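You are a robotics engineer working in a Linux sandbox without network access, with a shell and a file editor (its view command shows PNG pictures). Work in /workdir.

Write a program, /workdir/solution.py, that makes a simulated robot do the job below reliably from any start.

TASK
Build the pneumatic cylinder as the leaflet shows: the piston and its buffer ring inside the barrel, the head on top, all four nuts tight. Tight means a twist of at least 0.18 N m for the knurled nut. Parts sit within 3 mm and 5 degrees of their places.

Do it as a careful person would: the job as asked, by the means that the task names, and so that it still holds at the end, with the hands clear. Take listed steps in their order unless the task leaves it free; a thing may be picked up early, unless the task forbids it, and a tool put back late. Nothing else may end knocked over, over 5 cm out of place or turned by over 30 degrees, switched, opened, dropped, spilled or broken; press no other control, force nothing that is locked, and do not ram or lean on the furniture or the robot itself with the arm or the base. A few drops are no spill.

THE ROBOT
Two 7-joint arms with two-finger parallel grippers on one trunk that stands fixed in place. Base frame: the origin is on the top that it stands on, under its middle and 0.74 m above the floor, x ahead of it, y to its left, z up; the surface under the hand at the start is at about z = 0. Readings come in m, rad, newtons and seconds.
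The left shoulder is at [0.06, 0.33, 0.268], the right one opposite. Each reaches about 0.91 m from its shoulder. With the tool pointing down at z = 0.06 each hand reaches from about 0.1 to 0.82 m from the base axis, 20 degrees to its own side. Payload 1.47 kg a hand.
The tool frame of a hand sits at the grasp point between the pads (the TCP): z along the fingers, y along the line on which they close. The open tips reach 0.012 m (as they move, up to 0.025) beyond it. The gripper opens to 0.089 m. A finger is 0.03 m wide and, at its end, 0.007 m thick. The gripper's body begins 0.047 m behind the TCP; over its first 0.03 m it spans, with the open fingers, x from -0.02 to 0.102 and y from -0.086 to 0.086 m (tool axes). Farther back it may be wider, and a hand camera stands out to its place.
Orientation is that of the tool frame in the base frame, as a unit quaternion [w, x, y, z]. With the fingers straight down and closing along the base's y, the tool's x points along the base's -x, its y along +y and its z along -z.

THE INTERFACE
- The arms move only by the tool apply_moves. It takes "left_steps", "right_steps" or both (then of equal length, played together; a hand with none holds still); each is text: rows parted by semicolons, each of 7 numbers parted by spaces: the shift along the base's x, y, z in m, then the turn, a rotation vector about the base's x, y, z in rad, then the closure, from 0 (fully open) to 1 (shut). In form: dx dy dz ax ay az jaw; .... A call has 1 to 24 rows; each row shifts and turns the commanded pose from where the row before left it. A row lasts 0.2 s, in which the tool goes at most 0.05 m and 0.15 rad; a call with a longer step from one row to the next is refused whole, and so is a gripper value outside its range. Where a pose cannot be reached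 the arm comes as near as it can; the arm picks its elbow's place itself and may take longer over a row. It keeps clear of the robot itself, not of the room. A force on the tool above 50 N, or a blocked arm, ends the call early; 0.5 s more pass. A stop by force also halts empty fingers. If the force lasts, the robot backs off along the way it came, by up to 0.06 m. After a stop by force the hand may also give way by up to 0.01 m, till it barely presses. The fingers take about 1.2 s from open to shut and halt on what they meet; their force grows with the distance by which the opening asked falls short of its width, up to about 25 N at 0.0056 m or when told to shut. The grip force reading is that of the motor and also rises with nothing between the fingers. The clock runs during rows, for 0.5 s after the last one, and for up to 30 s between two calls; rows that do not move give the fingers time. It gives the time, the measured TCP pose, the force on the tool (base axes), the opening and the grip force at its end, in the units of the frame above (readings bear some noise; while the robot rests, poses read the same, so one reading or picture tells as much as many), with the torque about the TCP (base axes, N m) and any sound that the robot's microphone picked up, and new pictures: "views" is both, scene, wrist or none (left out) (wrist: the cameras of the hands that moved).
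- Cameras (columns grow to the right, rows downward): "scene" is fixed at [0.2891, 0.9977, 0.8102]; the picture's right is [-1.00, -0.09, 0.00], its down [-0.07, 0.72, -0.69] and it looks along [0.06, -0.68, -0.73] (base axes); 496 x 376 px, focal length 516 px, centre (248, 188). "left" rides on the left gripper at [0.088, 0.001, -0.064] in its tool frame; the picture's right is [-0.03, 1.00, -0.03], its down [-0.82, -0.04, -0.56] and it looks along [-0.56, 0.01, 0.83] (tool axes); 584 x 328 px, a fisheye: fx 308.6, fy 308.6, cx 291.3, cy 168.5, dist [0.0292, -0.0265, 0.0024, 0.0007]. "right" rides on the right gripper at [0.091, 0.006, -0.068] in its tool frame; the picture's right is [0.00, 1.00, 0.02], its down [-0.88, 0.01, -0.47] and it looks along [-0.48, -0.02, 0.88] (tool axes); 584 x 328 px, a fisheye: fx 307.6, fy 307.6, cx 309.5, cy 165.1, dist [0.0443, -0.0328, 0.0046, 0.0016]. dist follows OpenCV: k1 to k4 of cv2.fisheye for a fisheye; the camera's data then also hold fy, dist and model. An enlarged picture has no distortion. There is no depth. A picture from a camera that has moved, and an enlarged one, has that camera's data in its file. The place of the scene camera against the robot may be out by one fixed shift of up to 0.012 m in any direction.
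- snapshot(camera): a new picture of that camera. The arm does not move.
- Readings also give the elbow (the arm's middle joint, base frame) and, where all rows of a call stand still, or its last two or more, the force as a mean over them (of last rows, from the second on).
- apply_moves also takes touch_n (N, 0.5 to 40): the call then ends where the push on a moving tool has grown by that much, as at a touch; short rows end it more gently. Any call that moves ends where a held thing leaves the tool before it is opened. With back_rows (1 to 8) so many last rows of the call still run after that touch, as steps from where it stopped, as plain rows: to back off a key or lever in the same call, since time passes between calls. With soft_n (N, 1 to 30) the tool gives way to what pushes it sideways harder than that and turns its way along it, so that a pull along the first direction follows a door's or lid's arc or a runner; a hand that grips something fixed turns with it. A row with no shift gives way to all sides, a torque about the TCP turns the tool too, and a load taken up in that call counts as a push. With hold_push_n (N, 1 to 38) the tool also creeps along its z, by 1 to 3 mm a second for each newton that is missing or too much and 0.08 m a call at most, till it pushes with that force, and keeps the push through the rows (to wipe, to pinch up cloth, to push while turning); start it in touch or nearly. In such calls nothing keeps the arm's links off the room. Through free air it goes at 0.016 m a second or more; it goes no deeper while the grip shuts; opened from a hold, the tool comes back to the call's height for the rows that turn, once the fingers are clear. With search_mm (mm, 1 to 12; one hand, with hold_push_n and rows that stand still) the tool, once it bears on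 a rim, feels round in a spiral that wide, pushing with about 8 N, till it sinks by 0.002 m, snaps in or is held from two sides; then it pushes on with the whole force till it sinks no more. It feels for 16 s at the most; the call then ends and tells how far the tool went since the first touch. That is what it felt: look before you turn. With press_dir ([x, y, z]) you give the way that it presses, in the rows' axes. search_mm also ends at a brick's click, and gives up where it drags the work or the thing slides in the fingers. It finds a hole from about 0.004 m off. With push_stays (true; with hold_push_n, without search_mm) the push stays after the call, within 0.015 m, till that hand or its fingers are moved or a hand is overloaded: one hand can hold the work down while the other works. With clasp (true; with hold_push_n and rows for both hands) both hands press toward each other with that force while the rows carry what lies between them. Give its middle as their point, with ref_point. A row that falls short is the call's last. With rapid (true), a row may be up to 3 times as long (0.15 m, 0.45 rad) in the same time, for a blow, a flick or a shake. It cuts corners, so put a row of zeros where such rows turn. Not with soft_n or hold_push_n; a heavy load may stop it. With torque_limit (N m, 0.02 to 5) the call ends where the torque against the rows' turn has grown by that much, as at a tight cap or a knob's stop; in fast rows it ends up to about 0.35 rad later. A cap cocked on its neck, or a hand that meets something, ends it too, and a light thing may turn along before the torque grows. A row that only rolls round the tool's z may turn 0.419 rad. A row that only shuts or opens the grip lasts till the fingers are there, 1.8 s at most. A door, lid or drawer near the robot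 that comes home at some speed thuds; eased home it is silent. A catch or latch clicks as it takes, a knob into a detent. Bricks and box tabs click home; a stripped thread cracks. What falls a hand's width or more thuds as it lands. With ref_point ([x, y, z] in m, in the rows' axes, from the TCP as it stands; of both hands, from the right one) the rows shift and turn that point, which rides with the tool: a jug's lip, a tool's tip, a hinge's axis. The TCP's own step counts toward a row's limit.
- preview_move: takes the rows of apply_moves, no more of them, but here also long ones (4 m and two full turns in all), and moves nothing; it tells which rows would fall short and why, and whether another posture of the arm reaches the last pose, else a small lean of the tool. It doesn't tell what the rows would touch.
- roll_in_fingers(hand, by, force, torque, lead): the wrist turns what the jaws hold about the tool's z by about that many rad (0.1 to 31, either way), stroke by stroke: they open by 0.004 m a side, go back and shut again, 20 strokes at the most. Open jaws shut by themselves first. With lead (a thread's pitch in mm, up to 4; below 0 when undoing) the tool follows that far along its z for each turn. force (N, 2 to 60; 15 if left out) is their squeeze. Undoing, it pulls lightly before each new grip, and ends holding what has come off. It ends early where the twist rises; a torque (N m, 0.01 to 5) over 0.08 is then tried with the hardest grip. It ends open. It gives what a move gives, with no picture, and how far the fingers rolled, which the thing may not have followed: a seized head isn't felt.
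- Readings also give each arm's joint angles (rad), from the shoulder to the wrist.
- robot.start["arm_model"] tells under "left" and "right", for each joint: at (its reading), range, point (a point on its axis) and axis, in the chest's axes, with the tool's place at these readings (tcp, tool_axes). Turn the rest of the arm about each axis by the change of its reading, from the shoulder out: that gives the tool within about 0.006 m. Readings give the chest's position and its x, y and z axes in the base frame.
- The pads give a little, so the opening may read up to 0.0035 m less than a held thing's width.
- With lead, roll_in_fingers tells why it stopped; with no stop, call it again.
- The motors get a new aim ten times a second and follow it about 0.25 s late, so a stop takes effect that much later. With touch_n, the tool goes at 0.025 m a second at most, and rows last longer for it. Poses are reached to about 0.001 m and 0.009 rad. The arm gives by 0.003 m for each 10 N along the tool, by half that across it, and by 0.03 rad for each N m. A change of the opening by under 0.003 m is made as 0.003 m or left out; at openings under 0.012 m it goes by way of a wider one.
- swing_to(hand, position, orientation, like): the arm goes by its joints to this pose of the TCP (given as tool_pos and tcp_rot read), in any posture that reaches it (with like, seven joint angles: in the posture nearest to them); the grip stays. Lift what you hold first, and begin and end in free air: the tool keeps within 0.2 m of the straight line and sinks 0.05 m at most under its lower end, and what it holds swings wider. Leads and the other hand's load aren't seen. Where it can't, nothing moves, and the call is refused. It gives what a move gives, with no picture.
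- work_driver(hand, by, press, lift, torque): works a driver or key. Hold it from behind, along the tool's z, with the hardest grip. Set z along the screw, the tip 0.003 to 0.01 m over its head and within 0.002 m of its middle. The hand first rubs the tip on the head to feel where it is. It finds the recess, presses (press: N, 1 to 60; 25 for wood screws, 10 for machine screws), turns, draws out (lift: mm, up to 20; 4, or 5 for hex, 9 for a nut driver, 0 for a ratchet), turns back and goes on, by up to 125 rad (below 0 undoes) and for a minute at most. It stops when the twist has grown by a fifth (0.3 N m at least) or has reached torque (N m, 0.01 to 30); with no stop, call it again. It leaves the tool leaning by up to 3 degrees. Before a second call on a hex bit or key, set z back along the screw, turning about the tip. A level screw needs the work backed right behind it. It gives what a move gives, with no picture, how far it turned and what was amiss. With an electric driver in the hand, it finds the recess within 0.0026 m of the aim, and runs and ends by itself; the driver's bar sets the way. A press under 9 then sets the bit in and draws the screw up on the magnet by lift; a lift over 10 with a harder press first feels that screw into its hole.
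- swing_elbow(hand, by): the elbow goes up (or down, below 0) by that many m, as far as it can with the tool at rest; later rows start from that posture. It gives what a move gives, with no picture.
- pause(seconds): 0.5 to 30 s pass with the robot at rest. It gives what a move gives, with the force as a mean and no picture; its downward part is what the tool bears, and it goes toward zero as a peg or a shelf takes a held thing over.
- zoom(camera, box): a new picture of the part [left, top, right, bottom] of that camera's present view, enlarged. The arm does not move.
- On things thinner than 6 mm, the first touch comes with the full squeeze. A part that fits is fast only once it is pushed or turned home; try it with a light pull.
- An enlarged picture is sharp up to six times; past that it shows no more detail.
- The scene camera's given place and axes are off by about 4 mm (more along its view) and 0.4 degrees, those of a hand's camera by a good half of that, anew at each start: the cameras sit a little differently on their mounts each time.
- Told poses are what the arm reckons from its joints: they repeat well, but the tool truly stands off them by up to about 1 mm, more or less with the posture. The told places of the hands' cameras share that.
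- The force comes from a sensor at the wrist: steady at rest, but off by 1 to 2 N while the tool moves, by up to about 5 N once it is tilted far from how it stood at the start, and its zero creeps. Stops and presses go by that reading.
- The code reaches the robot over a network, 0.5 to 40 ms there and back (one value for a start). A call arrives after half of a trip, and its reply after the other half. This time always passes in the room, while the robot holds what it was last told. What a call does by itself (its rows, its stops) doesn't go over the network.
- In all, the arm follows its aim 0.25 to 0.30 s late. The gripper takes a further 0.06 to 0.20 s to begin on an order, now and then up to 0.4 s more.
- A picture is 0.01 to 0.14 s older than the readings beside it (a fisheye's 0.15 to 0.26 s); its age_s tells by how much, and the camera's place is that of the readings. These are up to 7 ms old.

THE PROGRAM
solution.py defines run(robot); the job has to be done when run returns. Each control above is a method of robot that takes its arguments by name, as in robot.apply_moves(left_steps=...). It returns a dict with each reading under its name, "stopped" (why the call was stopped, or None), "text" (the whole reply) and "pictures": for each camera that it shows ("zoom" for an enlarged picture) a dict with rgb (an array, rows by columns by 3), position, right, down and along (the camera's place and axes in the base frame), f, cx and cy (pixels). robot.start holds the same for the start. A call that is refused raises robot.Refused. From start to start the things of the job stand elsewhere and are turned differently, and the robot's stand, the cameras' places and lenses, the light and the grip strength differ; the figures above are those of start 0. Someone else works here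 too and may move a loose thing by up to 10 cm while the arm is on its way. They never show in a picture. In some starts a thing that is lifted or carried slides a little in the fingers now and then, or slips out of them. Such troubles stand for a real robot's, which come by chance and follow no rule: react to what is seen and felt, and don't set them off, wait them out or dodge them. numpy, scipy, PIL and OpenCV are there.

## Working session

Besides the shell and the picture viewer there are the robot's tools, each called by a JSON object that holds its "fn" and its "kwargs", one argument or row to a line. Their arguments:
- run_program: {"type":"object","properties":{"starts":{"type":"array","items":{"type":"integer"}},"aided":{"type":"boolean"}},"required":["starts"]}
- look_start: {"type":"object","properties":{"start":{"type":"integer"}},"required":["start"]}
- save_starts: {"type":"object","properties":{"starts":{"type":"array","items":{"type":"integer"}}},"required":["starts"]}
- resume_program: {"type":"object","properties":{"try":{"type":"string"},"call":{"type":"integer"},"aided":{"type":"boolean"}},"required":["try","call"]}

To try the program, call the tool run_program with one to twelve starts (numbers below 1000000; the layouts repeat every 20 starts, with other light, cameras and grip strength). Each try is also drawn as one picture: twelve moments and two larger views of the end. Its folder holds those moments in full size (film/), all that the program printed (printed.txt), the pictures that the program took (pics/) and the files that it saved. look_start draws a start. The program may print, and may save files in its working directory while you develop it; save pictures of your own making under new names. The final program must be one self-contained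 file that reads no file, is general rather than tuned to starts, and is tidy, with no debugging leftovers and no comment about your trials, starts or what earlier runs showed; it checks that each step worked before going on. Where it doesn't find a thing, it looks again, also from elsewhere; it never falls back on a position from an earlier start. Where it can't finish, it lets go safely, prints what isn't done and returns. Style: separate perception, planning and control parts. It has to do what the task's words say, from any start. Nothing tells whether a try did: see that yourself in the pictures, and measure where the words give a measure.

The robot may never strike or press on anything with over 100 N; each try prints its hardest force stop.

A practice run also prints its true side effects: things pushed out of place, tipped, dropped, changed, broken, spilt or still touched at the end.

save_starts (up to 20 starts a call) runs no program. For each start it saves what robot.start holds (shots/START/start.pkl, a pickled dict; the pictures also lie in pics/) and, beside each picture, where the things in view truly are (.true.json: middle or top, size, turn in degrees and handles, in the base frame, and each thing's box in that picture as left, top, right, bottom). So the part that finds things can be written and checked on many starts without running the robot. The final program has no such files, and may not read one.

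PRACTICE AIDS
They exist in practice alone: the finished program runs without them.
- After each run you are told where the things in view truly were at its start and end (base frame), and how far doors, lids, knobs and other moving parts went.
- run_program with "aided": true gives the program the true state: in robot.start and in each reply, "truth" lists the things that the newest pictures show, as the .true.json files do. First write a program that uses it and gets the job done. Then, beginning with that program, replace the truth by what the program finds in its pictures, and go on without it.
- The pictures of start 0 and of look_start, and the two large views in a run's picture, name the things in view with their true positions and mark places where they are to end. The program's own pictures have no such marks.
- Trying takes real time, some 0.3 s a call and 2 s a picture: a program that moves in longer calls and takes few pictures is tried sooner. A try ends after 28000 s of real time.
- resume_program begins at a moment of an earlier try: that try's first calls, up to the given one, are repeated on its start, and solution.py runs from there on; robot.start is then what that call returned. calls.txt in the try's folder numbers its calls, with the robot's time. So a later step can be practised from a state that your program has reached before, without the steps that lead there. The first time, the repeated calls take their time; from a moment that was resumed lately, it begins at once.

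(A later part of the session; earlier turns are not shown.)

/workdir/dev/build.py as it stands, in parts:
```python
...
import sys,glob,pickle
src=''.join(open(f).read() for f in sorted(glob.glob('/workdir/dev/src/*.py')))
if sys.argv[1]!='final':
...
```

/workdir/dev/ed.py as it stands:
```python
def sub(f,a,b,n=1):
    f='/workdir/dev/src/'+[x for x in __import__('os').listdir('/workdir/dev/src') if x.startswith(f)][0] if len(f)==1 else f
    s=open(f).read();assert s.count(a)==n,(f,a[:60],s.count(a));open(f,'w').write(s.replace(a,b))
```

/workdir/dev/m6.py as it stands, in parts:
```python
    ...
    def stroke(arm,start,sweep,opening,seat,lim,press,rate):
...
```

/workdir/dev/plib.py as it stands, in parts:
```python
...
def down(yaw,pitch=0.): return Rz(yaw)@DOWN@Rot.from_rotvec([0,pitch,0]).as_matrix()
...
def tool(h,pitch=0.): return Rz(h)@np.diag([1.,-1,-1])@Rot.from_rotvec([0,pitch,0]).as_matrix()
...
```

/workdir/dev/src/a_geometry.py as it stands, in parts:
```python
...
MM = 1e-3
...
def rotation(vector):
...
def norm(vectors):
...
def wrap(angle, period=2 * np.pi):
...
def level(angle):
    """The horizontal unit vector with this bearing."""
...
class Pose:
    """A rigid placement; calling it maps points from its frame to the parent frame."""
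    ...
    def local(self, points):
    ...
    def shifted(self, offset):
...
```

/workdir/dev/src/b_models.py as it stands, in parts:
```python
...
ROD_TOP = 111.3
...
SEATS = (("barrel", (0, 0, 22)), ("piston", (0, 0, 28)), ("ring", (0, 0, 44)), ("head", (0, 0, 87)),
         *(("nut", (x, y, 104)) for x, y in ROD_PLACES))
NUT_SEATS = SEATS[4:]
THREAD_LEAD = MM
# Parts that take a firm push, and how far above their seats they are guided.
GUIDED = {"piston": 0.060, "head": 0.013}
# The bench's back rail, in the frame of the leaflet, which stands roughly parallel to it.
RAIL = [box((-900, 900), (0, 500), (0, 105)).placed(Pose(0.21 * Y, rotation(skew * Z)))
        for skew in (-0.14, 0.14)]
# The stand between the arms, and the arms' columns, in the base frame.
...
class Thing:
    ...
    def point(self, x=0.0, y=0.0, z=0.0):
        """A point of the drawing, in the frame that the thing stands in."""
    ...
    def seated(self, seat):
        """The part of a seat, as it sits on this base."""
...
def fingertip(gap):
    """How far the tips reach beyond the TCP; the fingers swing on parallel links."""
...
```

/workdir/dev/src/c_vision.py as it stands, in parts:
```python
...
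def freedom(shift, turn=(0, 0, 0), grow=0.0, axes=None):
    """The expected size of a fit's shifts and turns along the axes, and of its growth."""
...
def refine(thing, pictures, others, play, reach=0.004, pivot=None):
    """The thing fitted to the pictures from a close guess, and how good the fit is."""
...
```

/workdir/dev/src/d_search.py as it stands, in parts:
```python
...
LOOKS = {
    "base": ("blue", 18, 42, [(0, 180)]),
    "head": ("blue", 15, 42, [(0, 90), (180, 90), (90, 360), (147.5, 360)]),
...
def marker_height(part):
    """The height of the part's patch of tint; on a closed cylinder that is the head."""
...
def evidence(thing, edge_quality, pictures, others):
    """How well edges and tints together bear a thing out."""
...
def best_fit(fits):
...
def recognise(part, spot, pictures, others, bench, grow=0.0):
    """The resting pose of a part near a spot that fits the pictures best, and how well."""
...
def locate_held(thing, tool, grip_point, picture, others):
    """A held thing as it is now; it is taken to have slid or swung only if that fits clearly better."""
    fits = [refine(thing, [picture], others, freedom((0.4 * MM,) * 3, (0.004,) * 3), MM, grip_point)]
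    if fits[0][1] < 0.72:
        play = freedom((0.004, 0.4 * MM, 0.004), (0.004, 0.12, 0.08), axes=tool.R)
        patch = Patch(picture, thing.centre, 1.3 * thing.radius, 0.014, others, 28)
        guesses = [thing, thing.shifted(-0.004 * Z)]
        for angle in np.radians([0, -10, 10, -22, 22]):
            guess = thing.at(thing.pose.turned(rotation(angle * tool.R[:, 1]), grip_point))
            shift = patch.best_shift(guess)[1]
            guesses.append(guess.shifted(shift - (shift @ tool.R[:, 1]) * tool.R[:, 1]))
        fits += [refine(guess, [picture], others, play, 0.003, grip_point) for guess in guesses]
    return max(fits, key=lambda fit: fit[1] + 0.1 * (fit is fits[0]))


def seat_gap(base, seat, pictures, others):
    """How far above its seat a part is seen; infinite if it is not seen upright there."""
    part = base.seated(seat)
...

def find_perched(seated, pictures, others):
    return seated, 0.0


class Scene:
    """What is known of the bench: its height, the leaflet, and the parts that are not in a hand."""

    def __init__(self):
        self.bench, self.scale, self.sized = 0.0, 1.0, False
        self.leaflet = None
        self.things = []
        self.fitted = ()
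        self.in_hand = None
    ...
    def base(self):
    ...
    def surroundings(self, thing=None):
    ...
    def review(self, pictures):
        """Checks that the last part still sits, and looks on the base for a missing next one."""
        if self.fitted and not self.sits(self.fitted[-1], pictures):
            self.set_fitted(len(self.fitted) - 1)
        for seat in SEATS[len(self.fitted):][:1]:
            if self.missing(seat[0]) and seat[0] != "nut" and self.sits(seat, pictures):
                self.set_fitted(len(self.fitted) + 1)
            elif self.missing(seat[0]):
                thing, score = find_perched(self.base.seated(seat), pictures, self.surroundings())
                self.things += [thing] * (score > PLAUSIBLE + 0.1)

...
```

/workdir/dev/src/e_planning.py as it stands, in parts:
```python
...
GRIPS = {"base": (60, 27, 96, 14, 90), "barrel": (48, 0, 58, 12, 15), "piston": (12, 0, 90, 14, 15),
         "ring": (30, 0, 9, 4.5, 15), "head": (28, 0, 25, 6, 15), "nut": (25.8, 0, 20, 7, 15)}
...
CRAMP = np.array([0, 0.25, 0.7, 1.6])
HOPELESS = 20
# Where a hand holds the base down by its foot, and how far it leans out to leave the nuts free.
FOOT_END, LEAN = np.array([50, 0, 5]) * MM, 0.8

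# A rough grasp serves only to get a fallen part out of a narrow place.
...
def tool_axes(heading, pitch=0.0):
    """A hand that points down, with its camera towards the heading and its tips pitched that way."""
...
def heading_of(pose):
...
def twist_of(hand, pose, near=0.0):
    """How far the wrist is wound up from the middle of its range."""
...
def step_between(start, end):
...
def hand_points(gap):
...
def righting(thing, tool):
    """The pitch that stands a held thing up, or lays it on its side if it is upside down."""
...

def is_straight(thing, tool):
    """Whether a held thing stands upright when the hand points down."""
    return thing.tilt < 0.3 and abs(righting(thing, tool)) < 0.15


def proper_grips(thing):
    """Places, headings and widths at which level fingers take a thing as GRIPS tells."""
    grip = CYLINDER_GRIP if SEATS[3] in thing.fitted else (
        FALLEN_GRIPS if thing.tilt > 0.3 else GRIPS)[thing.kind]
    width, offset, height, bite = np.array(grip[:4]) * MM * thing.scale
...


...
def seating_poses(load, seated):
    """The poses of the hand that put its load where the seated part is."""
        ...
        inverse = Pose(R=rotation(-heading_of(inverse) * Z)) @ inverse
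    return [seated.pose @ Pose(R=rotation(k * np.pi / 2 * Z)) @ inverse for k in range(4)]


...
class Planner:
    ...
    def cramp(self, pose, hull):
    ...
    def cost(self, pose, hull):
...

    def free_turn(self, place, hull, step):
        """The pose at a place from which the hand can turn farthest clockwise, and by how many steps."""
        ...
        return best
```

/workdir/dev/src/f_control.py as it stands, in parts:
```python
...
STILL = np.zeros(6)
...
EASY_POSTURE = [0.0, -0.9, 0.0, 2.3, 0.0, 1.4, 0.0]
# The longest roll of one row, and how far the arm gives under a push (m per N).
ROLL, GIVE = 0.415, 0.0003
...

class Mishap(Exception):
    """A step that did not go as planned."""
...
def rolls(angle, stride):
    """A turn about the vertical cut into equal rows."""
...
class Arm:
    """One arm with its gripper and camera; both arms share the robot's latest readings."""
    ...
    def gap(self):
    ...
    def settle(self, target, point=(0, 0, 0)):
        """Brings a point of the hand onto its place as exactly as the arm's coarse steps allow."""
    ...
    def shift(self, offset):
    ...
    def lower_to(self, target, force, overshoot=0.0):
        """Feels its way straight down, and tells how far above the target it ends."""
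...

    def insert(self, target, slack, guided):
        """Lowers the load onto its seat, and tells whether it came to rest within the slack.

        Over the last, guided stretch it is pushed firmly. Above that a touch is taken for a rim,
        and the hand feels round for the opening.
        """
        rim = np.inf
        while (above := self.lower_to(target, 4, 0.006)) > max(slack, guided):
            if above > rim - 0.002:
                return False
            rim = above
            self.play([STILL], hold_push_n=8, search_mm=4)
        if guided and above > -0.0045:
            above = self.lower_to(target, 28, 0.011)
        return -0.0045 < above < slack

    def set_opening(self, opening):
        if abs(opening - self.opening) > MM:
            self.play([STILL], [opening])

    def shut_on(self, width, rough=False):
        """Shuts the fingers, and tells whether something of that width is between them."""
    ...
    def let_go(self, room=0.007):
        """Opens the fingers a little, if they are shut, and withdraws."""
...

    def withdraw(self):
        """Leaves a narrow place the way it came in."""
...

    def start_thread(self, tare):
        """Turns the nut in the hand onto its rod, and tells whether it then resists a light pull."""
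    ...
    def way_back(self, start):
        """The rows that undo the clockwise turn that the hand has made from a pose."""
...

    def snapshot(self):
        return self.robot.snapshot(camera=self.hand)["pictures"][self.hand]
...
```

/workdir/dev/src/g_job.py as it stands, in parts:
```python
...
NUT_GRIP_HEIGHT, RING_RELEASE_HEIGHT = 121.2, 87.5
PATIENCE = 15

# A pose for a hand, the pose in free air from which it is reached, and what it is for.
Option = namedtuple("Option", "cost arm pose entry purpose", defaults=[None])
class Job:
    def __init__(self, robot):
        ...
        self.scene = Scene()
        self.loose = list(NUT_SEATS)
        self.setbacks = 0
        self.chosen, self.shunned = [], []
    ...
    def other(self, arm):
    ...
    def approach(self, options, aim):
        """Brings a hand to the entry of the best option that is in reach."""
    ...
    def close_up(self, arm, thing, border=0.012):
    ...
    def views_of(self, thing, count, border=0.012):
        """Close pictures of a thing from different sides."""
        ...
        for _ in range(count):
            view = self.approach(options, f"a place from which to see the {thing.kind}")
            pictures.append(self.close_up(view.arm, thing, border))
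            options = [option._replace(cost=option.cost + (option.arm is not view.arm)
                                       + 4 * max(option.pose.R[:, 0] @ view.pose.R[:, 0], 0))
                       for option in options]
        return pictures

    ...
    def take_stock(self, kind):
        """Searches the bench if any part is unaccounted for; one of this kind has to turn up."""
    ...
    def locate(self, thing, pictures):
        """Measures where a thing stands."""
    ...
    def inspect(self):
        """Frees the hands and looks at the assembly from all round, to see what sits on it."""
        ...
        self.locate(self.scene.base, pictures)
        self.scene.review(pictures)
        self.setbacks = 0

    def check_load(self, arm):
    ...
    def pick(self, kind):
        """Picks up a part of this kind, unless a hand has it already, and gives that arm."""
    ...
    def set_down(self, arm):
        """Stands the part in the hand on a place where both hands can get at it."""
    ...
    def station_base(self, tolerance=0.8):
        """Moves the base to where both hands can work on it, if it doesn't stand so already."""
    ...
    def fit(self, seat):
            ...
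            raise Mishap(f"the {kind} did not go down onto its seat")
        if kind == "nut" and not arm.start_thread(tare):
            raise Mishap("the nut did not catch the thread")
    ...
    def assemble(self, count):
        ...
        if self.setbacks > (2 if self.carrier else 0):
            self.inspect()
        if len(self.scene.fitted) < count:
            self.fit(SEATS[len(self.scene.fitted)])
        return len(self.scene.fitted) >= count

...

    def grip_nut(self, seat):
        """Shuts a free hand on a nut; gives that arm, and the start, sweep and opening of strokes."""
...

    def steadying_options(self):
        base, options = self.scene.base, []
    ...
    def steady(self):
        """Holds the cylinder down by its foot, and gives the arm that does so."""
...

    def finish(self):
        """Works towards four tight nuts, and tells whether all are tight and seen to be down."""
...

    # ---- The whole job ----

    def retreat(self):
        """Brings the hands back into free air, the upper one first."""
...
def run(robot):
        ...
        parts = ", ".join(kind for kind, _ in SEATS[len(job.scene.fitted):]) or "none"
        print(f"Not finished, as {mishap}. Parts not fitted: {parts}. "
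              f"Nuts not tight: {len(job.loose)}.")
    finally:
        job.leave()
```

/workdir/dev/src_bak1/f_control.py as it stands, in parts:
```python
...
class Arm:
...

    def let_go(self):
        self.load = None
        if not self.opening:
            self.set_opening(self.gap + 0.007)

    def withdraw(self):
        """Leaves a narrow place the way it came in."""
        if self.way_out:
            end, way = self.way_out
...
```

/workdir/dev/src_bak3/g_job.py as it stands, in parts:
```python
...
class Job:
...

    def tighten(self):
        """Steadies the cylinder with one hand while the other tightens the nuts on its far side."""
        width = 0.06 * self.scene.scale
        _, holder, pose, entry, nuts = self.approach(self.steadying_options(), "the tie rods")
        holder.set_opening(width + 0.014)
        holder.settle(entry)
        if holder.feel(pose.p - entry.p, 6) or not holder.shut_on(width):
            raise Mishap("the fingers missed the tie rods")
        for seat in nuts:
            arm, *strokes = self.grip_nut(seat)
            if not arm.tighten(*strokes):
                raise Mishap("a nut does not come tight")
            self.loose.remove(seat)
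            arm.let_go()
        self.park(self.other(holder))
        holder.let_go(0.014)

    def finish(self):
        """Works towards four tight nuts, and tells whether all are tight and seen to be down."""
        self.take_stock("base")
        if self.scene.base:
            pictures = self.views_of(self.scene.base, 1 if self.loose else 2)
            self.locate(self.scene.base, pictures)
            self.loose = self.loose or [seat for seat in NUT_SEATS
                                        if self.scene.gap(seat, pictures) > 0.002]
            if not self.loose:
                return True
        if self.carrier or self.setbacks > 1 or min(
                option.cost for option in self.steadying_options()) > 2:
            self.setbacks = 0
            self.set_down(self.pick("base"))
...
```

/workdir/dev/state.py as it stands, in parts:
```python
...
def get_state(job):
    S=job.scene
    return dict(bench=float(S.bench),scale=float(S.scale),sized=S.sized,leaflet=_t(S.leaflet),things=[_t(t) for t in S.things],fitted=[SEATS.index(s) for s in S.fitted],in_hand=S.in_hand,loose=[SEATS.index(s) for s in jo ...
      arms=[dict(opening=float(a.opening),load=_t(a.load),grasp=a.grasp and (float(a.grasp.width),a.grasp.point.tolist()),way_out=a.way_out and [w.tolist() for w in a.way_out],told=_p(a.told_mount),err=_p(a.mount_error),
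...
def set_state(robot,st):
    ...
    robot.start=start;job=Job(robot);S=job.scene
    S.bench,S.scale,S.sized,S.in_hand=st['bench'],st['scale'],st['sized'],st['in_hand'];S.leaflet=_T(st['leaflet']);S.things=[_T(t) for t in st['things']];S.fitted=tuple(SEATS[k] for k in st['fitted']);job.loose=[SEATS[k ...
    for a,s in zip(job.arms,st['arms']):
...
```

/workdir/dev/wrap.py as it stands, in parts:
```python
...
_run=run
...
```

```bash
cd /workdir/dev && cat mock.py; cat smoke.py; cat m4.py
```

```text
"""planning-only stand-in for the robot: mock.py first last dropchance [verbose]"""
from plan import *
import load,io,contextlib
exec(open('/workdir/dev/state.py').read())
class Robot:
    class Refused(Exception): pass
    def __init__(s):
        s.start=pickle.load(open('/workdir/shots/0/start.pkl','rb'));s.P={h:parking_pose(h) for h in SIDES};s.tw={h:twist_of(h,s.P[h]) for h in SIDES};s.g={h:.089 for h in SIDES};s.w={h:0 for h in SIDES};s.rows=0;s.start.update(s.reply())
    def reply(s):
        r=dict(stopped=None,text='')
        for h in SIDES: r.update({h+'_tool_pos':s.P[h].p,h+'_tcp_rot':np.roll(Rotation.from_matrix(s.P[h].R).as_quat(),1),h+'_finger_gap':max(s.g[h],s.w[h]),h+'_joint angles':[0]*6+[s.tw[h]*SIDES[h]]})
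        return r
    def walk(s,kw):
        h='left' if 'left_steps' in kw else 'right';P,tw,ok=s.P[h],s.tw[h],True
        for row in kw[h+'_steps'].split(';'):
            r=np.array(row.split(),float);P=Pose(P.p+r[:3],rotation(r[3:6])@P.R);tw=twist_of(h,P,tw);st=norm(arm_joints(h,P.p,P.axis)[1]-SHOULDERS[h])
            ok&=abs(tw)<3.0 and .10+.12*(1+P.axis[2])<st<.645
        return h,P,tw,ok,(1-r[6])*.089
    def preview_move(s,**kw): return dict(text='' if s.walk(kw)[3] else 'fall short')
    def apply_moves(s,**kw):
        h,s.P[h],s.tw[h],_,s.g[h]=s.walk(kw);return s.reply()
    def swing_to(s,hand,position,**k): s.P[hand]=parking_pose(hand);s.tw[hand]=twist_of(hand,s.P[hand]);EV.append('SWING');return s.reply()
def clash(t,S,m=0.): return min(s.distance(t.points).min() for s in solids_of([o for o in S.things if o is not t]+[S.leaflet])+TRUNK)<m
def layout(n,rng):
    S=true_scene(n%20);S.sized=True
    if n>=20:
        T=Pose(np.append(rng.normal(0,.012,2),0),rotation(rng.normal(0,.12)*Z));M=np.diag([1,-1,1.]) if rng.random()<.5 else np.eye(3);N=np.diag([M[1,1],1,1])
        mv=lambda t:t.at(T@Pose(M@t.pose.p,M@t.pose.R@N))
        S.leaflet=mv(S.leaflet);S.things=[mv(t) for t in S.things]
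        for _ in range(12):
            i,j=rng.choice(len(S.things),2,replace=False);old=list(S.things);a,b=old[i],old[j]
            S.things[i]=a.at(Pose(b.pose.p,rotation(rng.uniform(0,7)*Z)));S.things[j]=b.at(Pose(a.pose.p,rotation(rng.uniform(0,7)*Z)))
            if clash(S.things[i],S,.025) or clash(S.things[j],S,.025): S.things=old
    return S
def shut_on(s,w,rough=False): s.robot.w[s.hand]=w;s.set_opening(0);return True
def lower_to(s,t,f,o=0): s.shift((t.p[2]-s.pose.p[2])*Z);return 0.
Arm.shut_on=shut_on;Arm.lower_to=lower_to;Arm.start_thread=Arm.run_down=Arm.tighten=lambda *a:True
_lg=Arm.let_go
def let_go(s,*a): _lg(s,*a);s.robot.w[s.hand]=0
Arm.let_go=let_go
Job.close_up=lambda *a:None;Job.overviews=lambda s:setattr(s.scene,'in_hand',s.carrier and s.carrier.load.kind);Job.check_load=lambda s,a:is_straight(a.held,a.pose)
Scene.update=Scene.review=lambda *a,**k:None;Scene.measure=lambda s,t,*a:t;Scene.gap=lambda *a:0.;Scene.gauge=lambda *a:True
_follow=Arm.follow;_ap=Job.approach
def follow(s,route):
    if s.load and s.load.kind!='base' and len(DROPS)<4 and RNG.random()<CHANCE:
        S=JOB.scene;k=RNG.integers(0,len(route)-1);s.play(sum((split(l,.03) for l in s.legs(route[:k+1])),[])+[STILL]);h=s.held
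        tilts=LOOKS[h.kind][3];tilt=tilts[RNG.integers(len(tilts)) if RNG.random()<.3 else RNG.integers(1,len(tilts))][0]
        t=h.at(Pose(R=rotation(RNG.uniform(0,7)*Z)@rotation(np.radians(tilt)*Y)));t=t.shifted(h.centre-t.centre).resting_on(S.bench)
        for r in np.arange(0,.3,.001):
            u=t.shifted(r*level(RNG.uniform(0,7)))
            if not clash(u,S,.002): break
        d=.003*level(RNG.uniform(0,7))
        for _ in range(RNG.integers(30)):
            if not clash(u.shifted(d),S,.002): u=u.shifted(d)
        S.things.append(u);DROPS.append(u);EV.append('drop:'+u.kind+'%d'%tilt);s.robot.w[s.hand]=0;s.load,s.way_out=None,(.2*Z,Z);raise Mishap('slip')
    _follow(s,route)
def approach(s,options,aim):
    try: o=_ap(s,options,aim)
    except Mishap as m:
        if 'slip' not in str(m):
            EV.append('NO:'+aim.split()[-1]+'(%d)'%sum(o.cost<HOPELESS for o in options));pickle.dump(get_state(s),open('/tmp/mock_%d.pkl'%N,'wb'))
            if sum(e.startswith('NO') for e in EV)>3: raise RuntimeError
        raise
    if aim=='a free place': EV.append('put:'+o.arm.load.kind+'%d'%len(o.arm.load.fitted)*(o.arm.load.kind=='base'))
    elif 'rods' in aim or (o.cost>4 or abs(pitch_of(o.pose))>.1) and 'see' not in aim: EV.append('%s%.1f%s'%(aim.split()[-1],o.cost,'R'*getattr(o.purpose,'rough',0)))
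    return o
Arm.follow=follow;Job.approach=approach
if __name__=='__main__':
    CHANCE=float(sys.argv[3]);good=0
    for N in range(int(sys.argv[1]),int(sys.argv[2])):
        RNG=np.random.default_rng(N);EV=[];DROPS=[];JOB=Job(Robot());JOB.scene=layout(N,RNG);t0=time.time();ok='ok'
        with contextlib.redirect_stdout(io.StringIO()):
            try: JOB.build()
            except (Mishap,RuntimeError): ok='FAIL '+tstr(DROPS[-1] if DROPS else None)
        print(N,ok,'%.0fs'%(time.time()-t0),*EV,JOB.scene.base and JOB.scene.base.pose.p[:2],flush=True)
import pickle,os,runpy
os.makedirs('/tmp/smoke',exist_ok=True);os.chdir('/tmp/smoke')
class R:
    class Refused(Exception): pass
    start=pickle.load(open('/workdir/shots/0/start.pkl','rb'));n=0
    def __getattr__(s,name):
        def f(**k):
            R.n+=1
            if R.n>6: raise ZeroDivisionError('smoke ok')
            return dict(R.start,text='',stopped=None)
        return f
runpy.run_path('/workdir/solution.py')['run'](R())
def main(rec):
    rng=np.random.default_rng(int(rec.start['pictures']['scene']['rgb'].sum()));todo=list(DROPS);follow=Arm.follow
    def f(self,route):
        if self.load and self.load.kind in todo and norm((route[-1].p-rec.job.scene.base.pose.p)[:2])<.06:
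            kind=self.load.kind;todo.remove(kind);rows=sum((split(leg,.03) for leg in self.legs(route)),[])
            d=norm((self.pose.p+np.cumsum(rows,0)[:,:3]-route[-1].p)[:,:2]);u=rng.random()
            n=int(np.argmax(d<(rng.uniform(.003,.1) if u<.65 else rng.uniform(.1,max(d[0],.11)))))+1
            self.play(rows[:n]+[STILL],[0]*(n-1)+[self.gap+.008]*2);rec.log('DROP',tstr(self.held),'dist %.0f'%(d[n-1]*1e3))
            self.load,self.way_out=None,(.2*Z,Z);raise Mishap('drop '+kind)
        follow(self,route)
    Arm.follow=f
    rd=Arm.run_down;Arm.run_down=lambda s,a,b,c,d:rd(s,a,b,c,4)
    def build(self):
        self.persist(self.gauge);self.persist(self.station_base)
        for count in range(1,UPTO+1): self.persist(self.assemble,count)
    Job.build=build
    G=globals();G['print']=lambda *a,**k:builtins.print(*a,**k) if not str(a[0]).startswith('Trying') else 0
    ts=Job.take_stock;fails=[0]
    def t2(self,kind):
        try: ts(self,kind)
        except Mishap as m:
            fails[0]+=1
            if fails[0]>=LOST: rec.log('MISHAP',m);raise RuntimeError(str(m))
            raise
    Job.take_stock=t2
    try: _run(rec)
    except RuntimeError as e: print('ABORT',e)
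DROPS=['barrel','piston','ring','head','nut','nut'];UPTO=6;PATIENCE=8;LOST=1
```

```bash
cd /workdir/dev && cp -r src src_bak4 && cat > /tmp/e1.py <<'E'
import sys; sys.path.insert(0,'/workdir/dev')
from ed import sub
import re
def between(f,a,b,new):
    import os
    f='/workdir/dev/src/'+[x for x in os.listdir('/workdir/dev/src') if x.startswith(f)][0]
    s=open(f).read();i=s.index(a);j=s.index(b,i) if b else len(s);open(f,'w').write(s[:i]+new+s[j:])
sub('b','THREAD_LEAD = MM\n','')
sub('b','GUIDED = {"piston": 0.060, "head": 0.013}\n','''GUIDED = {"piston": 0.060, "head": 0.013}
# Heights on the assembly at which a part comes to rest if it falls beside its seat.
PERCHES = {"barrel": 27, "piston": 92, "ring": 92, "head": ROD_TOP - 5, "nut": 104}
''')
sub('d','"base": ("blue", 18, 42, [(0, 180)]),','"base": ("blue", 18, 42, [(0, 360)]),')
sub('d','''        fits += [refine(guess, [picture], others, play, 0.003, grip_point) for guess in guesses]
''','''        fits += [refine(guess, [picture], others, play, 0.003, grip_point) for guess in guesses]
        if best_fit(fits)[1] < 0.6:
            slides = [tool.R @ (x, 0, z) * MM for x in range(-15, 16, 5) for z in range(-5, 21, 5)]
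            fits += [refine(thing.shifted(slide), [picture], others, play, 0.003, grip_point)
                     for slide in slides]
''')
between('d','def find_perched','class Scene','''def find_perched(base, seat, pictures, others):
    """A part that is stuck above its seat or lies on the assembly, and the evidence for it."""
    part, perch = base.seated(seat), PERCHES[seat[0]]
    places = base.point(z=perch + marker_height(part)) + 0.022 * level(np.arange(6) * np.pi / 3)
    guesses = [recognise(part, place, pictures, others, base.point(z=perch)[2])[0] for place in places]
    guesses += [part.shifted(rise * Z) for rise in np.arange(0.005, GUIDED.get(part.kind, 0.01), 0.005)]
    play = freedom((0.002,) * 3, (0.05,) * 3)
    fits = [refine(guess, pictures, others, play) for guess in guesses]
    return best_fit((thing, evidence(thing, quality, pictures, others)) for thing, quality in fits)


''')
sub('d','find_perched(self.base.seated(seat), pictures','find_perched(self.base, seat, pictures')
between('e','def is_straight','def proper_grips','''def is_straight(thing, tool):
    """Whether a held thing stands upright in the middle of a hand that points down."""
    aside = tool.local(thing.point(z=GRIPS[thing.kind][2]))[0]
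    return thing.tilt < 0.3 and abs(righting(thing, tool)) < 0.07 and abs(aside) < 0.003


''')
sub('e','''    return [seated.pose @ Pose(R=rotation(k * np.pi / 2 * Z)) @ inverse for k in range(4)]
''','''    return [seated.pose @ Pose(R=rotation(spin * Z)) @ inverse
            for spin in np.radians(np.arange(0, 360, 30 if load.kind == "nut" else 90))]
''')
between('e','    def free_turn',None,'''    def free_sweep(self, pose, hull):
        """How far the hand can turn clockwise from a pose."""
        def is_free(angle):
            return self.cramp(pose.turned(rotation(-angle * Z), pose.p), hull) <= CRAMP[1]

        angles = np.arange(0, twist_of(self.hand, pose) + TWIST_RANGE, ROLL)
        return max(itertools.takewhile(is_free, angles), default=0)

    def turning_cost(self, pose, hull):
        return self.cost(pose, hull) + 5 / (self.free_sweep(pose, hull) + 0.1)


''')
sub('e','HOPELESS = 20\n','''HOPELESS = 20
# The longest roll of one row, and how far the wrist may be wound up by rolls.
ROLL, TWIST_RANGE = 0.415, 2.3
''')
between('f','# The longest roll of one row','class Mishap','''# How far the arm gives under a push (m per N).
GIVE = 0.0003
# Torques on a nut (N m): where quick strokes end, and the least that a tight one has to bear.
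SNUG, TIGHT = 0.12, 0.2

# A turn of the hand on a nut: where it starts, how far it goes, and the opening on the way back.
Stroke = namedtuple("Stroke", "start sweep opening")


''')
between('f','    def insert','    def set_opening','''    def insert(self, target, slack, guided):
        """Lowers the load onto its seat, and tells whether it may be let go there.

        Over the last, guided stretch it is pushed firmly. Above that a touch is taken for a rim,
        and the hand feels round for the opening.
        """
        for _ in range(3):
            above = self.lower_to(target, 4, 0.006)
            if guided and above < guided:
                self.lower_to(target, 28, 0.011)
                return True
            if above < slack:
                return above > -0.0045
            self.play([STILL], hold_push_n=8, search_mm=4)
            if self.lower_to(target, 4) > above - 0.002:
                break
        return False

''')
between('f','    def let_go','    def withdraw','''    def let_go(self):
        """Opens the fingers a little, if they hold something, and withdraws."""
        self.load = None
        if self.gap > self.opening + 0.003:
            self.set_opening(self.gap + 0.007)
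        self.withdraw()

''')
between('f','    def start_thread','    def snapshot','''    def way_back(self, stroke):
        """The rows that undo the clockwise turn that the hand has made in a stroke."""
        turned = heading_of(stroke.start) - heading_of(self.pose)
        return rolls((turned + 0.5) % (2 * np.pi) - 0.5, ROLL)

    def run_down(self, stroke, angle):
        """Turns a nut by about an angle, in quick strokes; tells whether it came snug first."""
        while angle > 1:
            sag, back = stroke.start.p[2] - self.pose.p[2] + GIVE * self.push, self.way_back(stroke)
            regrip = back and [STILL, np.append(sag * (abs(sag) > MM) * Z, STILL[3:]), *back]
            turn = [STILL] + rolls(-min(stroke.sweep, angle), ROLL)
            openings = [stroke.opening] * len(regrip) + [0] * len(turn)
            if self.play(regrip + turn, openings, torque_limit=SNUG):
                return True
            if self.gap < stroke.opening - 0.009:
                raise Mishap("the fingers lost the nut")
            angle -= stroke.sweep
        return False

    def start_thread(self, stroke, tare):
        """Turns the nut in the hand part way down its rod, if it catches and resists a light pull."""
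        self.run_down(stroke, 4.6)
        for _ in range(4):
            if self.push < tare - 2:
                self.run_down(stroke, 18)
                return True
            self.shift(1.1 * MM * Z)
        return False

    def tighten(self, stroke, torque):
        """Screws a nut down, and tells whether it has borne a slowly rising torque twice in a row.

        The pads of a weak grip slip early, so a high torque comes down to TIGHT stroke by stroke.
        """
        borne, turn = 0, [STILL] + rolls(-min(stroke.sweep, 1.5), 0.1)
        for limit in np.linspace(torque, min(torque, TIGHT), 8):
            if back := self.way_back(stroke):
                self.set_opening(stroke.opening)
                self.play(back)
            self.play(turn, [0] * len(turn), torque_limit=float(limit))
            borne = borne + 1 if "torque" in (self.readings["stopped"] or "") else 0
            if borne == 2 or not (borne or self.run_down(stroke, 55)):
                break
        return borne == 2

''')
sub('g','PATIENCE = 15\n','''# Each nut slackens its neighbours, so all are gone round crosswise with these torques in turn.
TIGHTENING = [(NUT_SEATS[k], torque) for torque in (SNUG, 0.28, 0.26, 0.22) for k in (0, 2, 1, 3)]
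PATIENCE = 15
''')
sub('g','        self.loose = list(NUT_SEATS)\n','        self.tightening = list(TIGHTENING)\n')
sub('g','''        self.approach(
            [Option(planner.cost(pose, hull) + 0.1 * norm(step_between(arm.pose, pose)[3:])
                    - 0.3 * (seat in NUT_SEATS) * twist_of(arm.hand, pose),
                    arm, pose, pose.shifted(rise))
             for pose in seating_poses(arm.load, base.seated(seat))], "the base")
''','''        cost = planner.turning_cost if seat in NUT_SEATS else planner.cost
        self.approach([Option(cost(pose, hull) + 0.1 * norm(step_between(arm.pose, pose)[3:]),
                              arm, pose, pose.shifted(rise))
                       for pose in seating_poses(arm.load, base.seated(seat))], "the base")
''')
sub('g','arm.start_thread(tare)','arm.start_thread(self.stroke(arm), tare)')
between('g','    def grip_nut','    def steadying_options','''    def stroke(self, arm):
        """The longest stroke that a hand can make with the nut between its fingers."""
        planner, opening = self.planner(arm, self.scene.surroundings(self.scene.base)), arm.gap + 0.0055
        return Stroke(arm.pose, max(planner.free_sweep(arm.pose, hand_points(opening)), ROLL), opening)

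    def grip_nut(self, arm, seat):
        """Shuts a hand on a nut that sits on its rod."""
        def grip_place():
            return self.scene.base.point(*seat[1][:2], NUT_GRIP_HEIGHT) + fingertip(width) * Z

        width = GRIPS["nut"][0] * MM * self.scene.scale
        arm.set_opening(width + 0.0055)
        planner = self.planner(arm, self.scene.surroundings(self.scene.base))
        poses = [Pose(grip_place(), tool_axes(k * np.pi / 8)) for k in range(16)]
        axes = self.approach([Option(planner.turning_cost(pose, arm.hull), arm, pose,
                                     pose.shifted(0.04 * Z)) for pose in poses], "the nut").pose.R
        self.locate(self.scene.base, [self.close_up(arm, self.scene.base)])
        pose = Pose(grip_place(), axes)
        arm.settle(pose.shifted(0.022 * Z))
        if arm.lower_to(pose, 4) > 0.002 or not arm.shut_on(width):
            raise Mishap("the fingers missed the nut")

''')
between('g','    def finish','    # ---- The whole job','''    def tighten(self):
        """Goes round the nuts with one hand while the other holds the cylinder."""
        arm = self.other(self.steady())
        for seat, torque in list(self.tightening):
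            self.grip_nut(arm, seat)
            if not arm.tighten(self.stroke(arm), torque):
                raise Mishap("a nut did not come tight")
            arm.let_go()
            self.tightening.pop(0)
            self.setbacks = 0
        self.retreat()

    def finish(self):
        """Works towards four tight nuts, and tells whether all are tight and seen to be down."""
        self.take_stock("base")
        if self.scene.base:
            pictures = self.views_of(self.scene.base, 1 if self.tightening else 2)
            self.locate(self.scene.base, pictures)
            if not self.tightening:
                if all(self.scene.gap(seat, pictures) < 0.002 for seat in NUT_SEATS):
                    return True
                self.tightening = list(TIGHTENING)
        if self.carrier or self.setbacks > 2 or min(
                option.cost for option in self.steadying_options()) > 2:
            self.setbacks = 0
            self.set_down(self.pick("base"))
        self.tighten()
        return False

''')
sub('g','''        print(f"Not finished, as {mishap}. Parts not fitted: {parts}. "
              f"Nuts not tight: {len(job.loose)}.")
''','''        print(f"Not finished, as {mishap}. Parts not fitted: {parts}. The nuts are not proved tight.")
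''')
sub('g','''        self.scene.review(pictures)
        self.setbacks = 0
''','''        self.scene.review(pictures)
        self.setbacks = 0
''')
sub('/workdir/dev/state.py','loose=[SEATS.index(s) for s in job.loose]','todo=len(job.tightening)')
sub('/workdir/dev/state.py',"job.loose=[SEATS[k] for k in st['loose']]","job.tightening=TIGHTENING[len(TIGHTENING)-st.get('todo',len(TIGHTENING)):]")
E
python /tmp/e1.py && cat >> ed.py <<'E'
def between(f,a,b,new):
    import os
    f='/workdir/dev/src/'+[x for x in os.listdir('/workdir/dev/src') if x.startswith(f)][0]
    s=open(f).read();i=s.index(a);j=s.index(b,i) if b else len(s);open(f,'w').write(s[:i]+new+s[j:])
E
python build.py final
```

```text
2081 lines
unused: {'run'}
```

```bash
cd /workdir/dev && cat > /tmp/e2.py <<'E'
import sys; sys.path.insert(0,'/workdir/dev')
from ed import *
between('f','''        for _ in range(3):
            above = self.lower_to''','    def set_opening','''        rim = np.inf
        while (above := self.lower_to(target, 4, 0.006)) > max(slack, guided):
            if above > rim - 0.005:
                return False
            rim = above
            self.play([STILL], hold_push_n=8, search_mm=4)
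        if guided:
            self.lower_to(target, 28, 0.011)
        return guided > 0 or above > -0.0045

''')
sub('g','''            self.inspect()
        if len''','''            self.inspect()
            if self.scene.fitted != SEATS[:4]:  # A head without nuts would come off in the hand.
                self.station_base(2.5)
        if len''')
sub('/workdir/dev/mock.py',"Arm.start_thread=Arm.run_down=Arm.tighten=lambda *a:True","Arm.start_thread=Arm.run_down=Arm.tighten=lambda *a:True;del TIGHTENING[4:]")
sub('/workdir/dev/mock.py',"'rods' in aim","'foot' in aim")
E
python /tmp/e2.py && export OMP_NUM_THREADS=1 && timeout 550 python mock.py 0 10 0
```

```text
0 ok 40s put:base0 base0.0 [ 0.26 -0.12]
1 ok 34s nut3.6 put:nut base0.1 [0.193 0.098]
2 ok 36s put:base0 base0.0 [0.42 0.14]
3 ok 38s put:base0 base0.0 [ 0.22 -0.  ]
4 ok 40s put:base0 base0.0 [0.22 0.  ]
5 ok 34s put:base0 base0.0 [ 0.34 -0.16]
6 ok 43s put:base0 nut4.2 put:nut nut6.8 put:nut base0.1 [0.28 0.16]
7 ok 36s put:base0 ring3.4 put:ring base0.0 [0.28 0.12]
8 ok 37s put:base0 nut3.1 put:nut base0.0 [ 0.34 -0.08]
9 ok 34s put:base0 base0.2 [0.2  0.08]
```

```bash
cd /workdir/dev && cat > m5.py <<'E'
PATIENCE=8
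def main(rec):
    build=Job.build;tighten=Arm.tighten;out=[]
    def yaws(arm):
        T=arm.readings['truth'];b=[t for t in T if 'base' in t['name']][0]['yaw']
        return min([t for t in T if 'nut' in t['name']],key=lambda t:norm(np.array(t['centre'])[:2]-arm.pose.p[:2]))['yaw']-b
    def t2(arm,stroke,torque):
        y=yaws(arm);n=len(rec.calls)
        if torque: r=tighten(arm,stroke,torque)
        else:
            turn=rolls(-1.0,.042);r=arm.play(turn,[0]*24,torque_limit=.17) or out.append('NOSTOP') or True
        if torque!=SNUG: out.append('%d'%-wrap(yaws(arm)-y,360)+'*'*(len(rec.calls)-n>5)+'*'*(len(rec.calls)-n>14))
        if len(rec.job.tightening)%4==1: out.append('|')
        return r
    Arm.tighten=t2
    def b(self):
        build(self);print('built at %.0f s'%rec.t)
        self.tightening=[(s,0) for s in NUT_SEATS];self.tighten()
    Job.build=b
    try: _run(rec)
    finally: print(*out)
E
python build.py dev m5.py && python smoke.py | tail -2
```

```text
2187 lines
ZeroDivisionError: smoke ok
```

{"fn": "run_program", "kwargs": {
  "starts": [9,17,10,3,13,16,18,19],
  "aided": true
}}

```text
start 9: the program ran to its end; ended at 1460 s after 721 calls; force stops 0; side effects: none; picture: runs/033_start9/film.png
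truly, at the start (base frame, m): cylinder base middle [0.214, 0.039, 0.05], turned 84.0 degrees; cylinder barrel middle [0.275, -0.426, 0.028], turned -6.0 degrees; piston middle [0.188, -0.056, 0.046], turned -153.0 degrees; buffer ring middle [0.318, 0.036, -0.001], turned -157.0 degrees; cylinder head middle [0.271, 0.284, 0.008], turned 40.0 degrees; knurled nut middle [0.322, -0.147, 0.004], turned 167.0 degrees; knurled nut middle [0.228, -0.222, 0.004], turned 141.0 degrees; knurled nut middle [0.262, -0.173, 0.004], turned 4.0 degrees; knurled nut middle [0.289, -0.106, 0.004], turned -2.0 degrees; cylinder leaflet middle [0.513, 0.023, 0.115], turned -87.0 degrees
truly, at the end (base frame, m): cylinder base middle [0.205, 0.071, 0.05], turned 43.0 degrees; cylinder barrel middle [0.198, 0.078, 0.051], turned 55.0 degrees; piston middle [0.198, 0.078, 0.075], turned -171.0 degrees; buffer ring middle [0.199, 0.078, 0.045], turned -177.0 degrees; cylinder head middle [0.198, 0.079, 0.098], turned 43.0 degrees; knurled nut middle [0.159, 0.08, 0.113], turned -138.0 degrees; knurled nut middle [0.239, 0.077, 0.113], turned -95.0 degrees; knurled nut middle [0.197, 0.038, 0.113], turned 113.0 degrees; knurled nut middle [0.2, 0.118, 0.113], turned 56.0 degrees
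built at 1361 s
The cylinder is built and all four nuts are tight.
| 11** -53* -112** 173* | 0* 90* 13 27 | 0 16 5 4 | 0 0 2 1 |

start 17: the program ran to its end; ended at 1147 s after 635 calls; force stops 0; side effects: none; picture: runs/033_start17/film.png
truly, at the start (base frame, m): cylinder base middle [0.16, 0.15, 0.055], turned -92.0 degrees; cylinder barrel middle [0.206, 0.002, 0.033], turned 127.0 degrees; piston middle [0.255, -0.254, 0.051], turned 163.0 degrees; buffer ring middle [0.427, 0.282, 0.003], turned 44.0 degrees; cylinder head middle [0.265, 0.378, 0.012], turned -91.0 degrees; knurled nut middle [0.328, 0.05, 0.009], turned 95.0 degrees; knurled nut middle [0.18, -0.285, 0.009], turned 98.0 degrees; knurled nut middle [0.203, -0.371, 0.009], turned -167.0 degrees; knurled nut middle [0.131, -0.102, 0.009], turned -31.0 degrees; cylinder leaflet middle [0.494, -0.003, 0.118], turned -93.0 degrees
truly, at the end (base frame, m): cylinder base middle [0.269, -0.123, 0.055], turned -76.0 degrees; cylinder barrel middle [0.279, -0.12, 0.057], turned 110.0 degrees; piston middle [0.28, -0.12, 0.081], turned -169.0 degrees; buffer ring middle [0.28, -0.12, 0.05], turned 72.0 degrees; cylinder head middle [0.279, -0.12, 0.106], turned -76.0 degrees; knurled nut middle [0.258, -0.156, 0.121], turned 107.0 degrees; knurled nut middle [0.3, -0.085, 0.121], turned 141.0 degrees; knurled nut middle [0.314, -0.141, 0.121], turned -129.0 degrees; knurled nut middle [0.244, -0.099, 0.121], turned -66.0 degrees
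Trying again: the fingers missed the foot of the base.
built at 1048 s
The cylinder is built and all four nuts are tight.
| 0 -177* 77 38 | 0 43 13 20 | 0 17 3 2 | 0 0 0 -1 |

start 10: the program ran to its end; ended at 1005 s after 598 calls; force stops 0; side effects: none; picture: runs/033_start10/film.png
truly, at the start (base frame, m): cylinder base middle [0.363, 0.129, 0.055], turned -56.0 degrees; cylinder barrel middle [0.493, 0.201, 0.032], turned 34.0 degrees; piston middle [0.434, 0.38, 0.051], turned 91.0 degrees; buffer ring middle [0.351, 0.33, 0.002], turned -146.0 degrees; cylinder head middle [0.585, 0.358, 0.011], turned 117.0 degrees; knurled nut middle [0.217, -0.008, 0.008], turned 178.0 degrees; knurled nut middle [0.136, 0.243, 0.008], turned -78.0 degrees; knurled nut middle [0.26, 0.126, 0.008], turned 55.0 degrees; knurled nut middle [0.221, 0.19, 0.008], turned -176.0 degrees; cylinder leaflet middle [0.548, -0.005, 0.134], turned -139.0 degrees
truly, at the end (base frame, m): cylinder base middle [0.371, 0.141, 0.055], turned -94.0 degrees; cylinder barrel middle [0.381, 0.139, 0.056], turned 45.0 degrees; piston middle [0.381, 0.139, 0.081], turned 71.0 degrees; buffer ring middle [0.381, 0.139, 0.05], turned -149.0 degrees; cylinder head middle [0.381, 0.139, 0.105], turned 86.0 degrees; knurled nut middle [0.35, 0.113, 0.12], turned 1.0 degrees; knurled nut middle [0.412, 0.167, 0.12], turned 71.0 degrees; knurled nut middle [0.354, 0.171, 0.12], turned 164.0 degrees; knurled nut middle [0.408, 0.109, 0.12], turned -73.0 degrees
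built at 915 s
The cylinder is built and all four nuts are tight.
| 0 108* 36 54 | 0 39 7 11 | 0 4 0 -4 | 0 0 0 -2 |

start 3: the program ran to its end; ended at 1103 s after 610 calls; force stops 0; side effects: ac nut3 was turned back after it was tightened; picture: runs/033_start3/film.png
truly, at the start (base frame, m): cylinder base middle [0.344, 0.413, 0.054], turned 174.0 degrees; cylinder barrel middle [0.512, 0.22, 0.033], turned 54.0 degrees; piston middle [0.395, 0.225, 0.05], turned -29.0 degrees; buffer ring middle [0.46, 0.343, 0.004], turned 40.0 degrees; cylinder head middle [0.642, 0.307, 0.013], turned 58.0 degrees; knurled nut middle [0.145, 0.154, 0.01], turned -41.0 degrees; knurled nut middle [0.308, 0.277, 0.01], turned 117.0 degrees; knurled nut middle [0.356, 0.064, 0.01], turned -66.0 degrees; knurled nut middle [0.312, 0.113, 0.01], turned -18.0 degrees; cylinder leaflet middle [0.555, -0.006, 0.124], turned -141.0 degrees
truly, at the end (base frame, m): cylinder base middle [0.235, -0.002, 0.054], turned 40.0 degrees; cylinder barrel middle [0.229, 0.005, 0.055], turned 22.0 degrees; piston middle [0.229, 0.005, 0.078], turned -61.0 degrees; buffer ring middle [0.229, 0.004, 0.049], turned -3.0 degrees; cylinder head middle [0.228, 0.005, 0.101], turned 41.0 degrees; knurled nut middle [0.268, 0.002, 0.115], turned 173.0 degrees; knurled nut middle [0.226, -0.033, 0.116], turned 46.0 degrees; knurled nut middle [0.191, 0.008, 0.115], turned -173.0 degrees; knurled nut middle [0.232, 0.044, 0.115], turned 99.0 degrees
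Trying again: the base is not where it was.
built at 1007 s
The cylinder is built and all four nuts are tight.
| 0 11** -128* 166* | 0 67* 22 22 | 0 30 10 14 | 0 0 1 1 |

start 13: the program ran to its end; ended at 1027 s after 571 calls; force stops 0; side effects: none; picture: runs/033_start13/film.png
truly, at the start (base frame, m): cylinder base middle [0.357, -0.109, 0.055], turned 114.0 degrees; cylinder barrel middle [0.136, 0.117, 0.033], turned 56.0 degrees; piston middle [0.482, -0.274, 0.052], turned -145.0 degrees; buffer ring middle [0.368, -0.004, 0.004], turned 134.0 degrees; cylinder head middle [0.187, 0.004, 0.013], turned 70.0 degrees; knurled nut middle [0.291, -0.317, 0.01], turned 130.0 degrees; knurled nut middle [0.39, -0.197, 0.01], turned 129.0 degrees; knurled nut middle [0.57, -0.306, 0.01], turned -23.0 degrees; knurled nut middle [0.367, -0.328, 0.01], turned -175.0 degrees; cylinder leaflet middle [0.58, 0.004, 0.12], turned -47.0 degrees
truly, at the end (base frame, m): cylinder base middle [0.289, -0.138, 0.055], turned 111.0 degrees; cylinder barrel middle [0.281, -0.142, 0.057], turned 93.0 degrees; piston middle [0.281, -0.141, 0.081], turned -139.0 degrees; buffer ring middle [0.282, -0.141, 0.05], turned 170.0 degrees; cylinder head middle [0.281, -0.142, 0.105], turned 111.0 degrees; knurled nut middle [0.317, -0.158, 0.12], turned -27.0 degrees; knurled nut middle [0.297, -0.104, 0.12], turned -100.0 degrees; knurled nut middle [0.264, -0.179, 0.12], turned 161.0 degrees; knurled nut middle [0.243, -0.125, 0.12], turned -50.0 degrees
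built at 929 s
The cylinder is built and all four nuts are tight.
| 0 121* 49 58 | 0 0 0 1 | 0 0 0 0 | 0 0 2 0 |

start 16: the program ran to its end; ended at 1060 s after 582 calls; force stops 0; side effects: none; picture: runs/033_start16/film.png
truly, at the start (base frame, m): cylinder base middle [0.186, 0.143, 0.046], turned 156.0 degrees; cylinder barrel middle [0.34, 0.302, 0.027], turned 73.0 degrees; piston middle [0.323, 0.141, 0.043], turned 112.0 degrees; buffer ring middle [0.414, 0.147, 0.001], turned 38.0 degrees; cylinder head middle [0.329, 0.012, 0.009], turned -155.0 degrees; knurled nut middle [0.19, 0.058, 0.006], turned 155.0 degrees; knurled nut middle [0.446, -0.185, 0.006], turned -130.0 degrees; knurled nut middle [0.425, -0.116, 0.006], turned 43.0 degrees; knurled nut middle [0.223, -0.103, 0.006], turned 14.0 degrees; cylinder leaflet middle [0.582, 0.079, 0.133], turned -96.0 degrees
truly, at the end (base frame, m): cylinder base middle [0.328, -0.164, 0.046], turned 94.0 degrees; cylinder barrel middle [0.319, -0.165, 0.047], turned 76.0 degrees; piston middle [0.319, -0.165, 0.069], turned 143.0 degrees; buffer ring middle [0.319, -0.165, 0.042], turned -8.0 degrees; cylinder head middle [0.319, -0.165, 0.09], turned -177.0 degrees; knurled nut middle [0.296, -0.192, 0.103], turned -22.0 degrees; knurled nut middle [0.346, -0.188, 0.103], turned 92.0 degrees; knurled nut middle [0.343, -0.138, 0.103], turned -41.0 degrees; knurled nut middle [0.293, -0.142, 0.102], turned 84.0 degrees
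Trying again: the base is not where it was.
built at 970 s
The cylinder is built and all four nuts are tight.
| 1 87* -57* -75* | 0 64 30 33 | 0 34 12 18 | 0 0 10 2 |

start 18: the program ran to its end; ended at 1265 s after 688 calls; force stops 0; side effects: none; picture: runs/033_start18/film.png
truly, at the start (base frame, m): cylinder base middle [0.298, 0.281, 0.057], turned -130.0 degrees; cylinder barrel middle [0.392, 0.474, 0.036], turned 159.0 degrees; piston middle [0.184, 0.239, 0.053], turned -4.0 degrees; buffer ring middle [0.251, 0.415, 0.007], turned 83.0 degrees; cylinder head middle [0.474, 0.311, 0.016], turned -32.0 degrees; knurled nut middle [0.373, 0.169, 0.013], turned -100.0 degrees; knurled nut middle [0.046, 0.215, 0.013], turned -82.0 degrees; knurled nut middle [0.287, 0.123, 0.013], turned 138.0 degrees; knurled nut middle [0.25, 0.197, 0.013], turned -117.0 degrees; cylinder leaflet middle [0.53, 0.105, 0.141], turned -128.0 degrees
truly, at the end (base frame, m): cylinder base middle [0.175, 0.051, 0.057], turned -134.0 degrees; cylinder barrel middle [0.181, 0.045, 0.058], turned 175.0 degrees; piston middle [0.181, 0.044, 0.082], turned 42.0 degrees; buffer ring middle [0.181, 0.044, 0.052], turned 83.0 degrees; cylinder head middle [0.181, 0.045, 0.105], turned -44.0 degrees; knurled nut middle [0.142, 0.044, 0.12], turned 67.0 degrees; knurled nut middle [0.221, 0.045, 0.12], turned -85.0 degrees; knurled nut middle [0.181, 0.084, 0.119], turned -142.0 degrees; knurled nut middle [0.182, 0.005, 0.12], turned -114.0 degrees
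Trying again: the nut did not catch the thread.
built at 1167 s
The cylinder is built and all four nuts are tight.
| 1 -15** -98* -133* | 0* 50 30 28 | 0 31 11 18 | 0 0 2 1 |

start 19: the program ran to its end; ended at 1017 s after 580 calls; force stops 0; side effects: none; picture: runs/033_start19/film.png
truly, at the start (base frame, m): cylinder base middle [0.297, 0.315, 0.055], turned 86.0 degrees; cylinder barrel middle [0.388, 0.168, 0.033], turned -119.0 degrees; piston middle [0.188, 0.094, 0.051], turned -123.0 degrees; buffer ring middle [0.534, 0.245, 0.003], turned 23.0 degrees; cylinder head middle [0.605, 0.384, 0.012], turned 62.0 degrees; knurled nut middle [0.437, 0.269, 0.009], turned -9.0 degrees; knurled nut middle [0.273, -0.061, 0.009], turned 76.0 degrees; knurled nut middle [0.527, 0.186, 0.009], turned 176.0 degrees; knurled nut middle [0.342, 0.102, 0.009], turned -59.0 degrees; cylinder leaflet middle [0.571, -0.01, 0.138], turned -143.0 degrees
truly, at the end (base frame, m): cylinder base middle [0.167, -0.069, 0.055], turned 49.0 degrees; cylinder barrel middle [0.16, -0.063, 0.056], turned -37.0 degrees; piston middle [0.16, -0.063, 0.08], turned -13.0 degrees; buffer ring middle [0.161, -0.063, 0.05], turned 91.0 degrees; cylinder head middle [0.16, -0.063, 0.104], turned 49.0 degrees; knurled nut middle [0.12, -0.065, 0.119], turned 5.0 degrees; knurled nut middle [0.2, -0.06, 0.119], turned 17.0 degrees; knurled nut middle [0.163, -0.103, 0.119], turned -139.0 degrees; knurled nut middle [0.157, -0.022, 0.119], turned -136.0 degrees
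built at 929 s
The cylinder is built and all four nuts are tight.
| 0 177* 77 99* | 0 59 17 7 | 0 1 0 1 | 0 0 0 0 |
```

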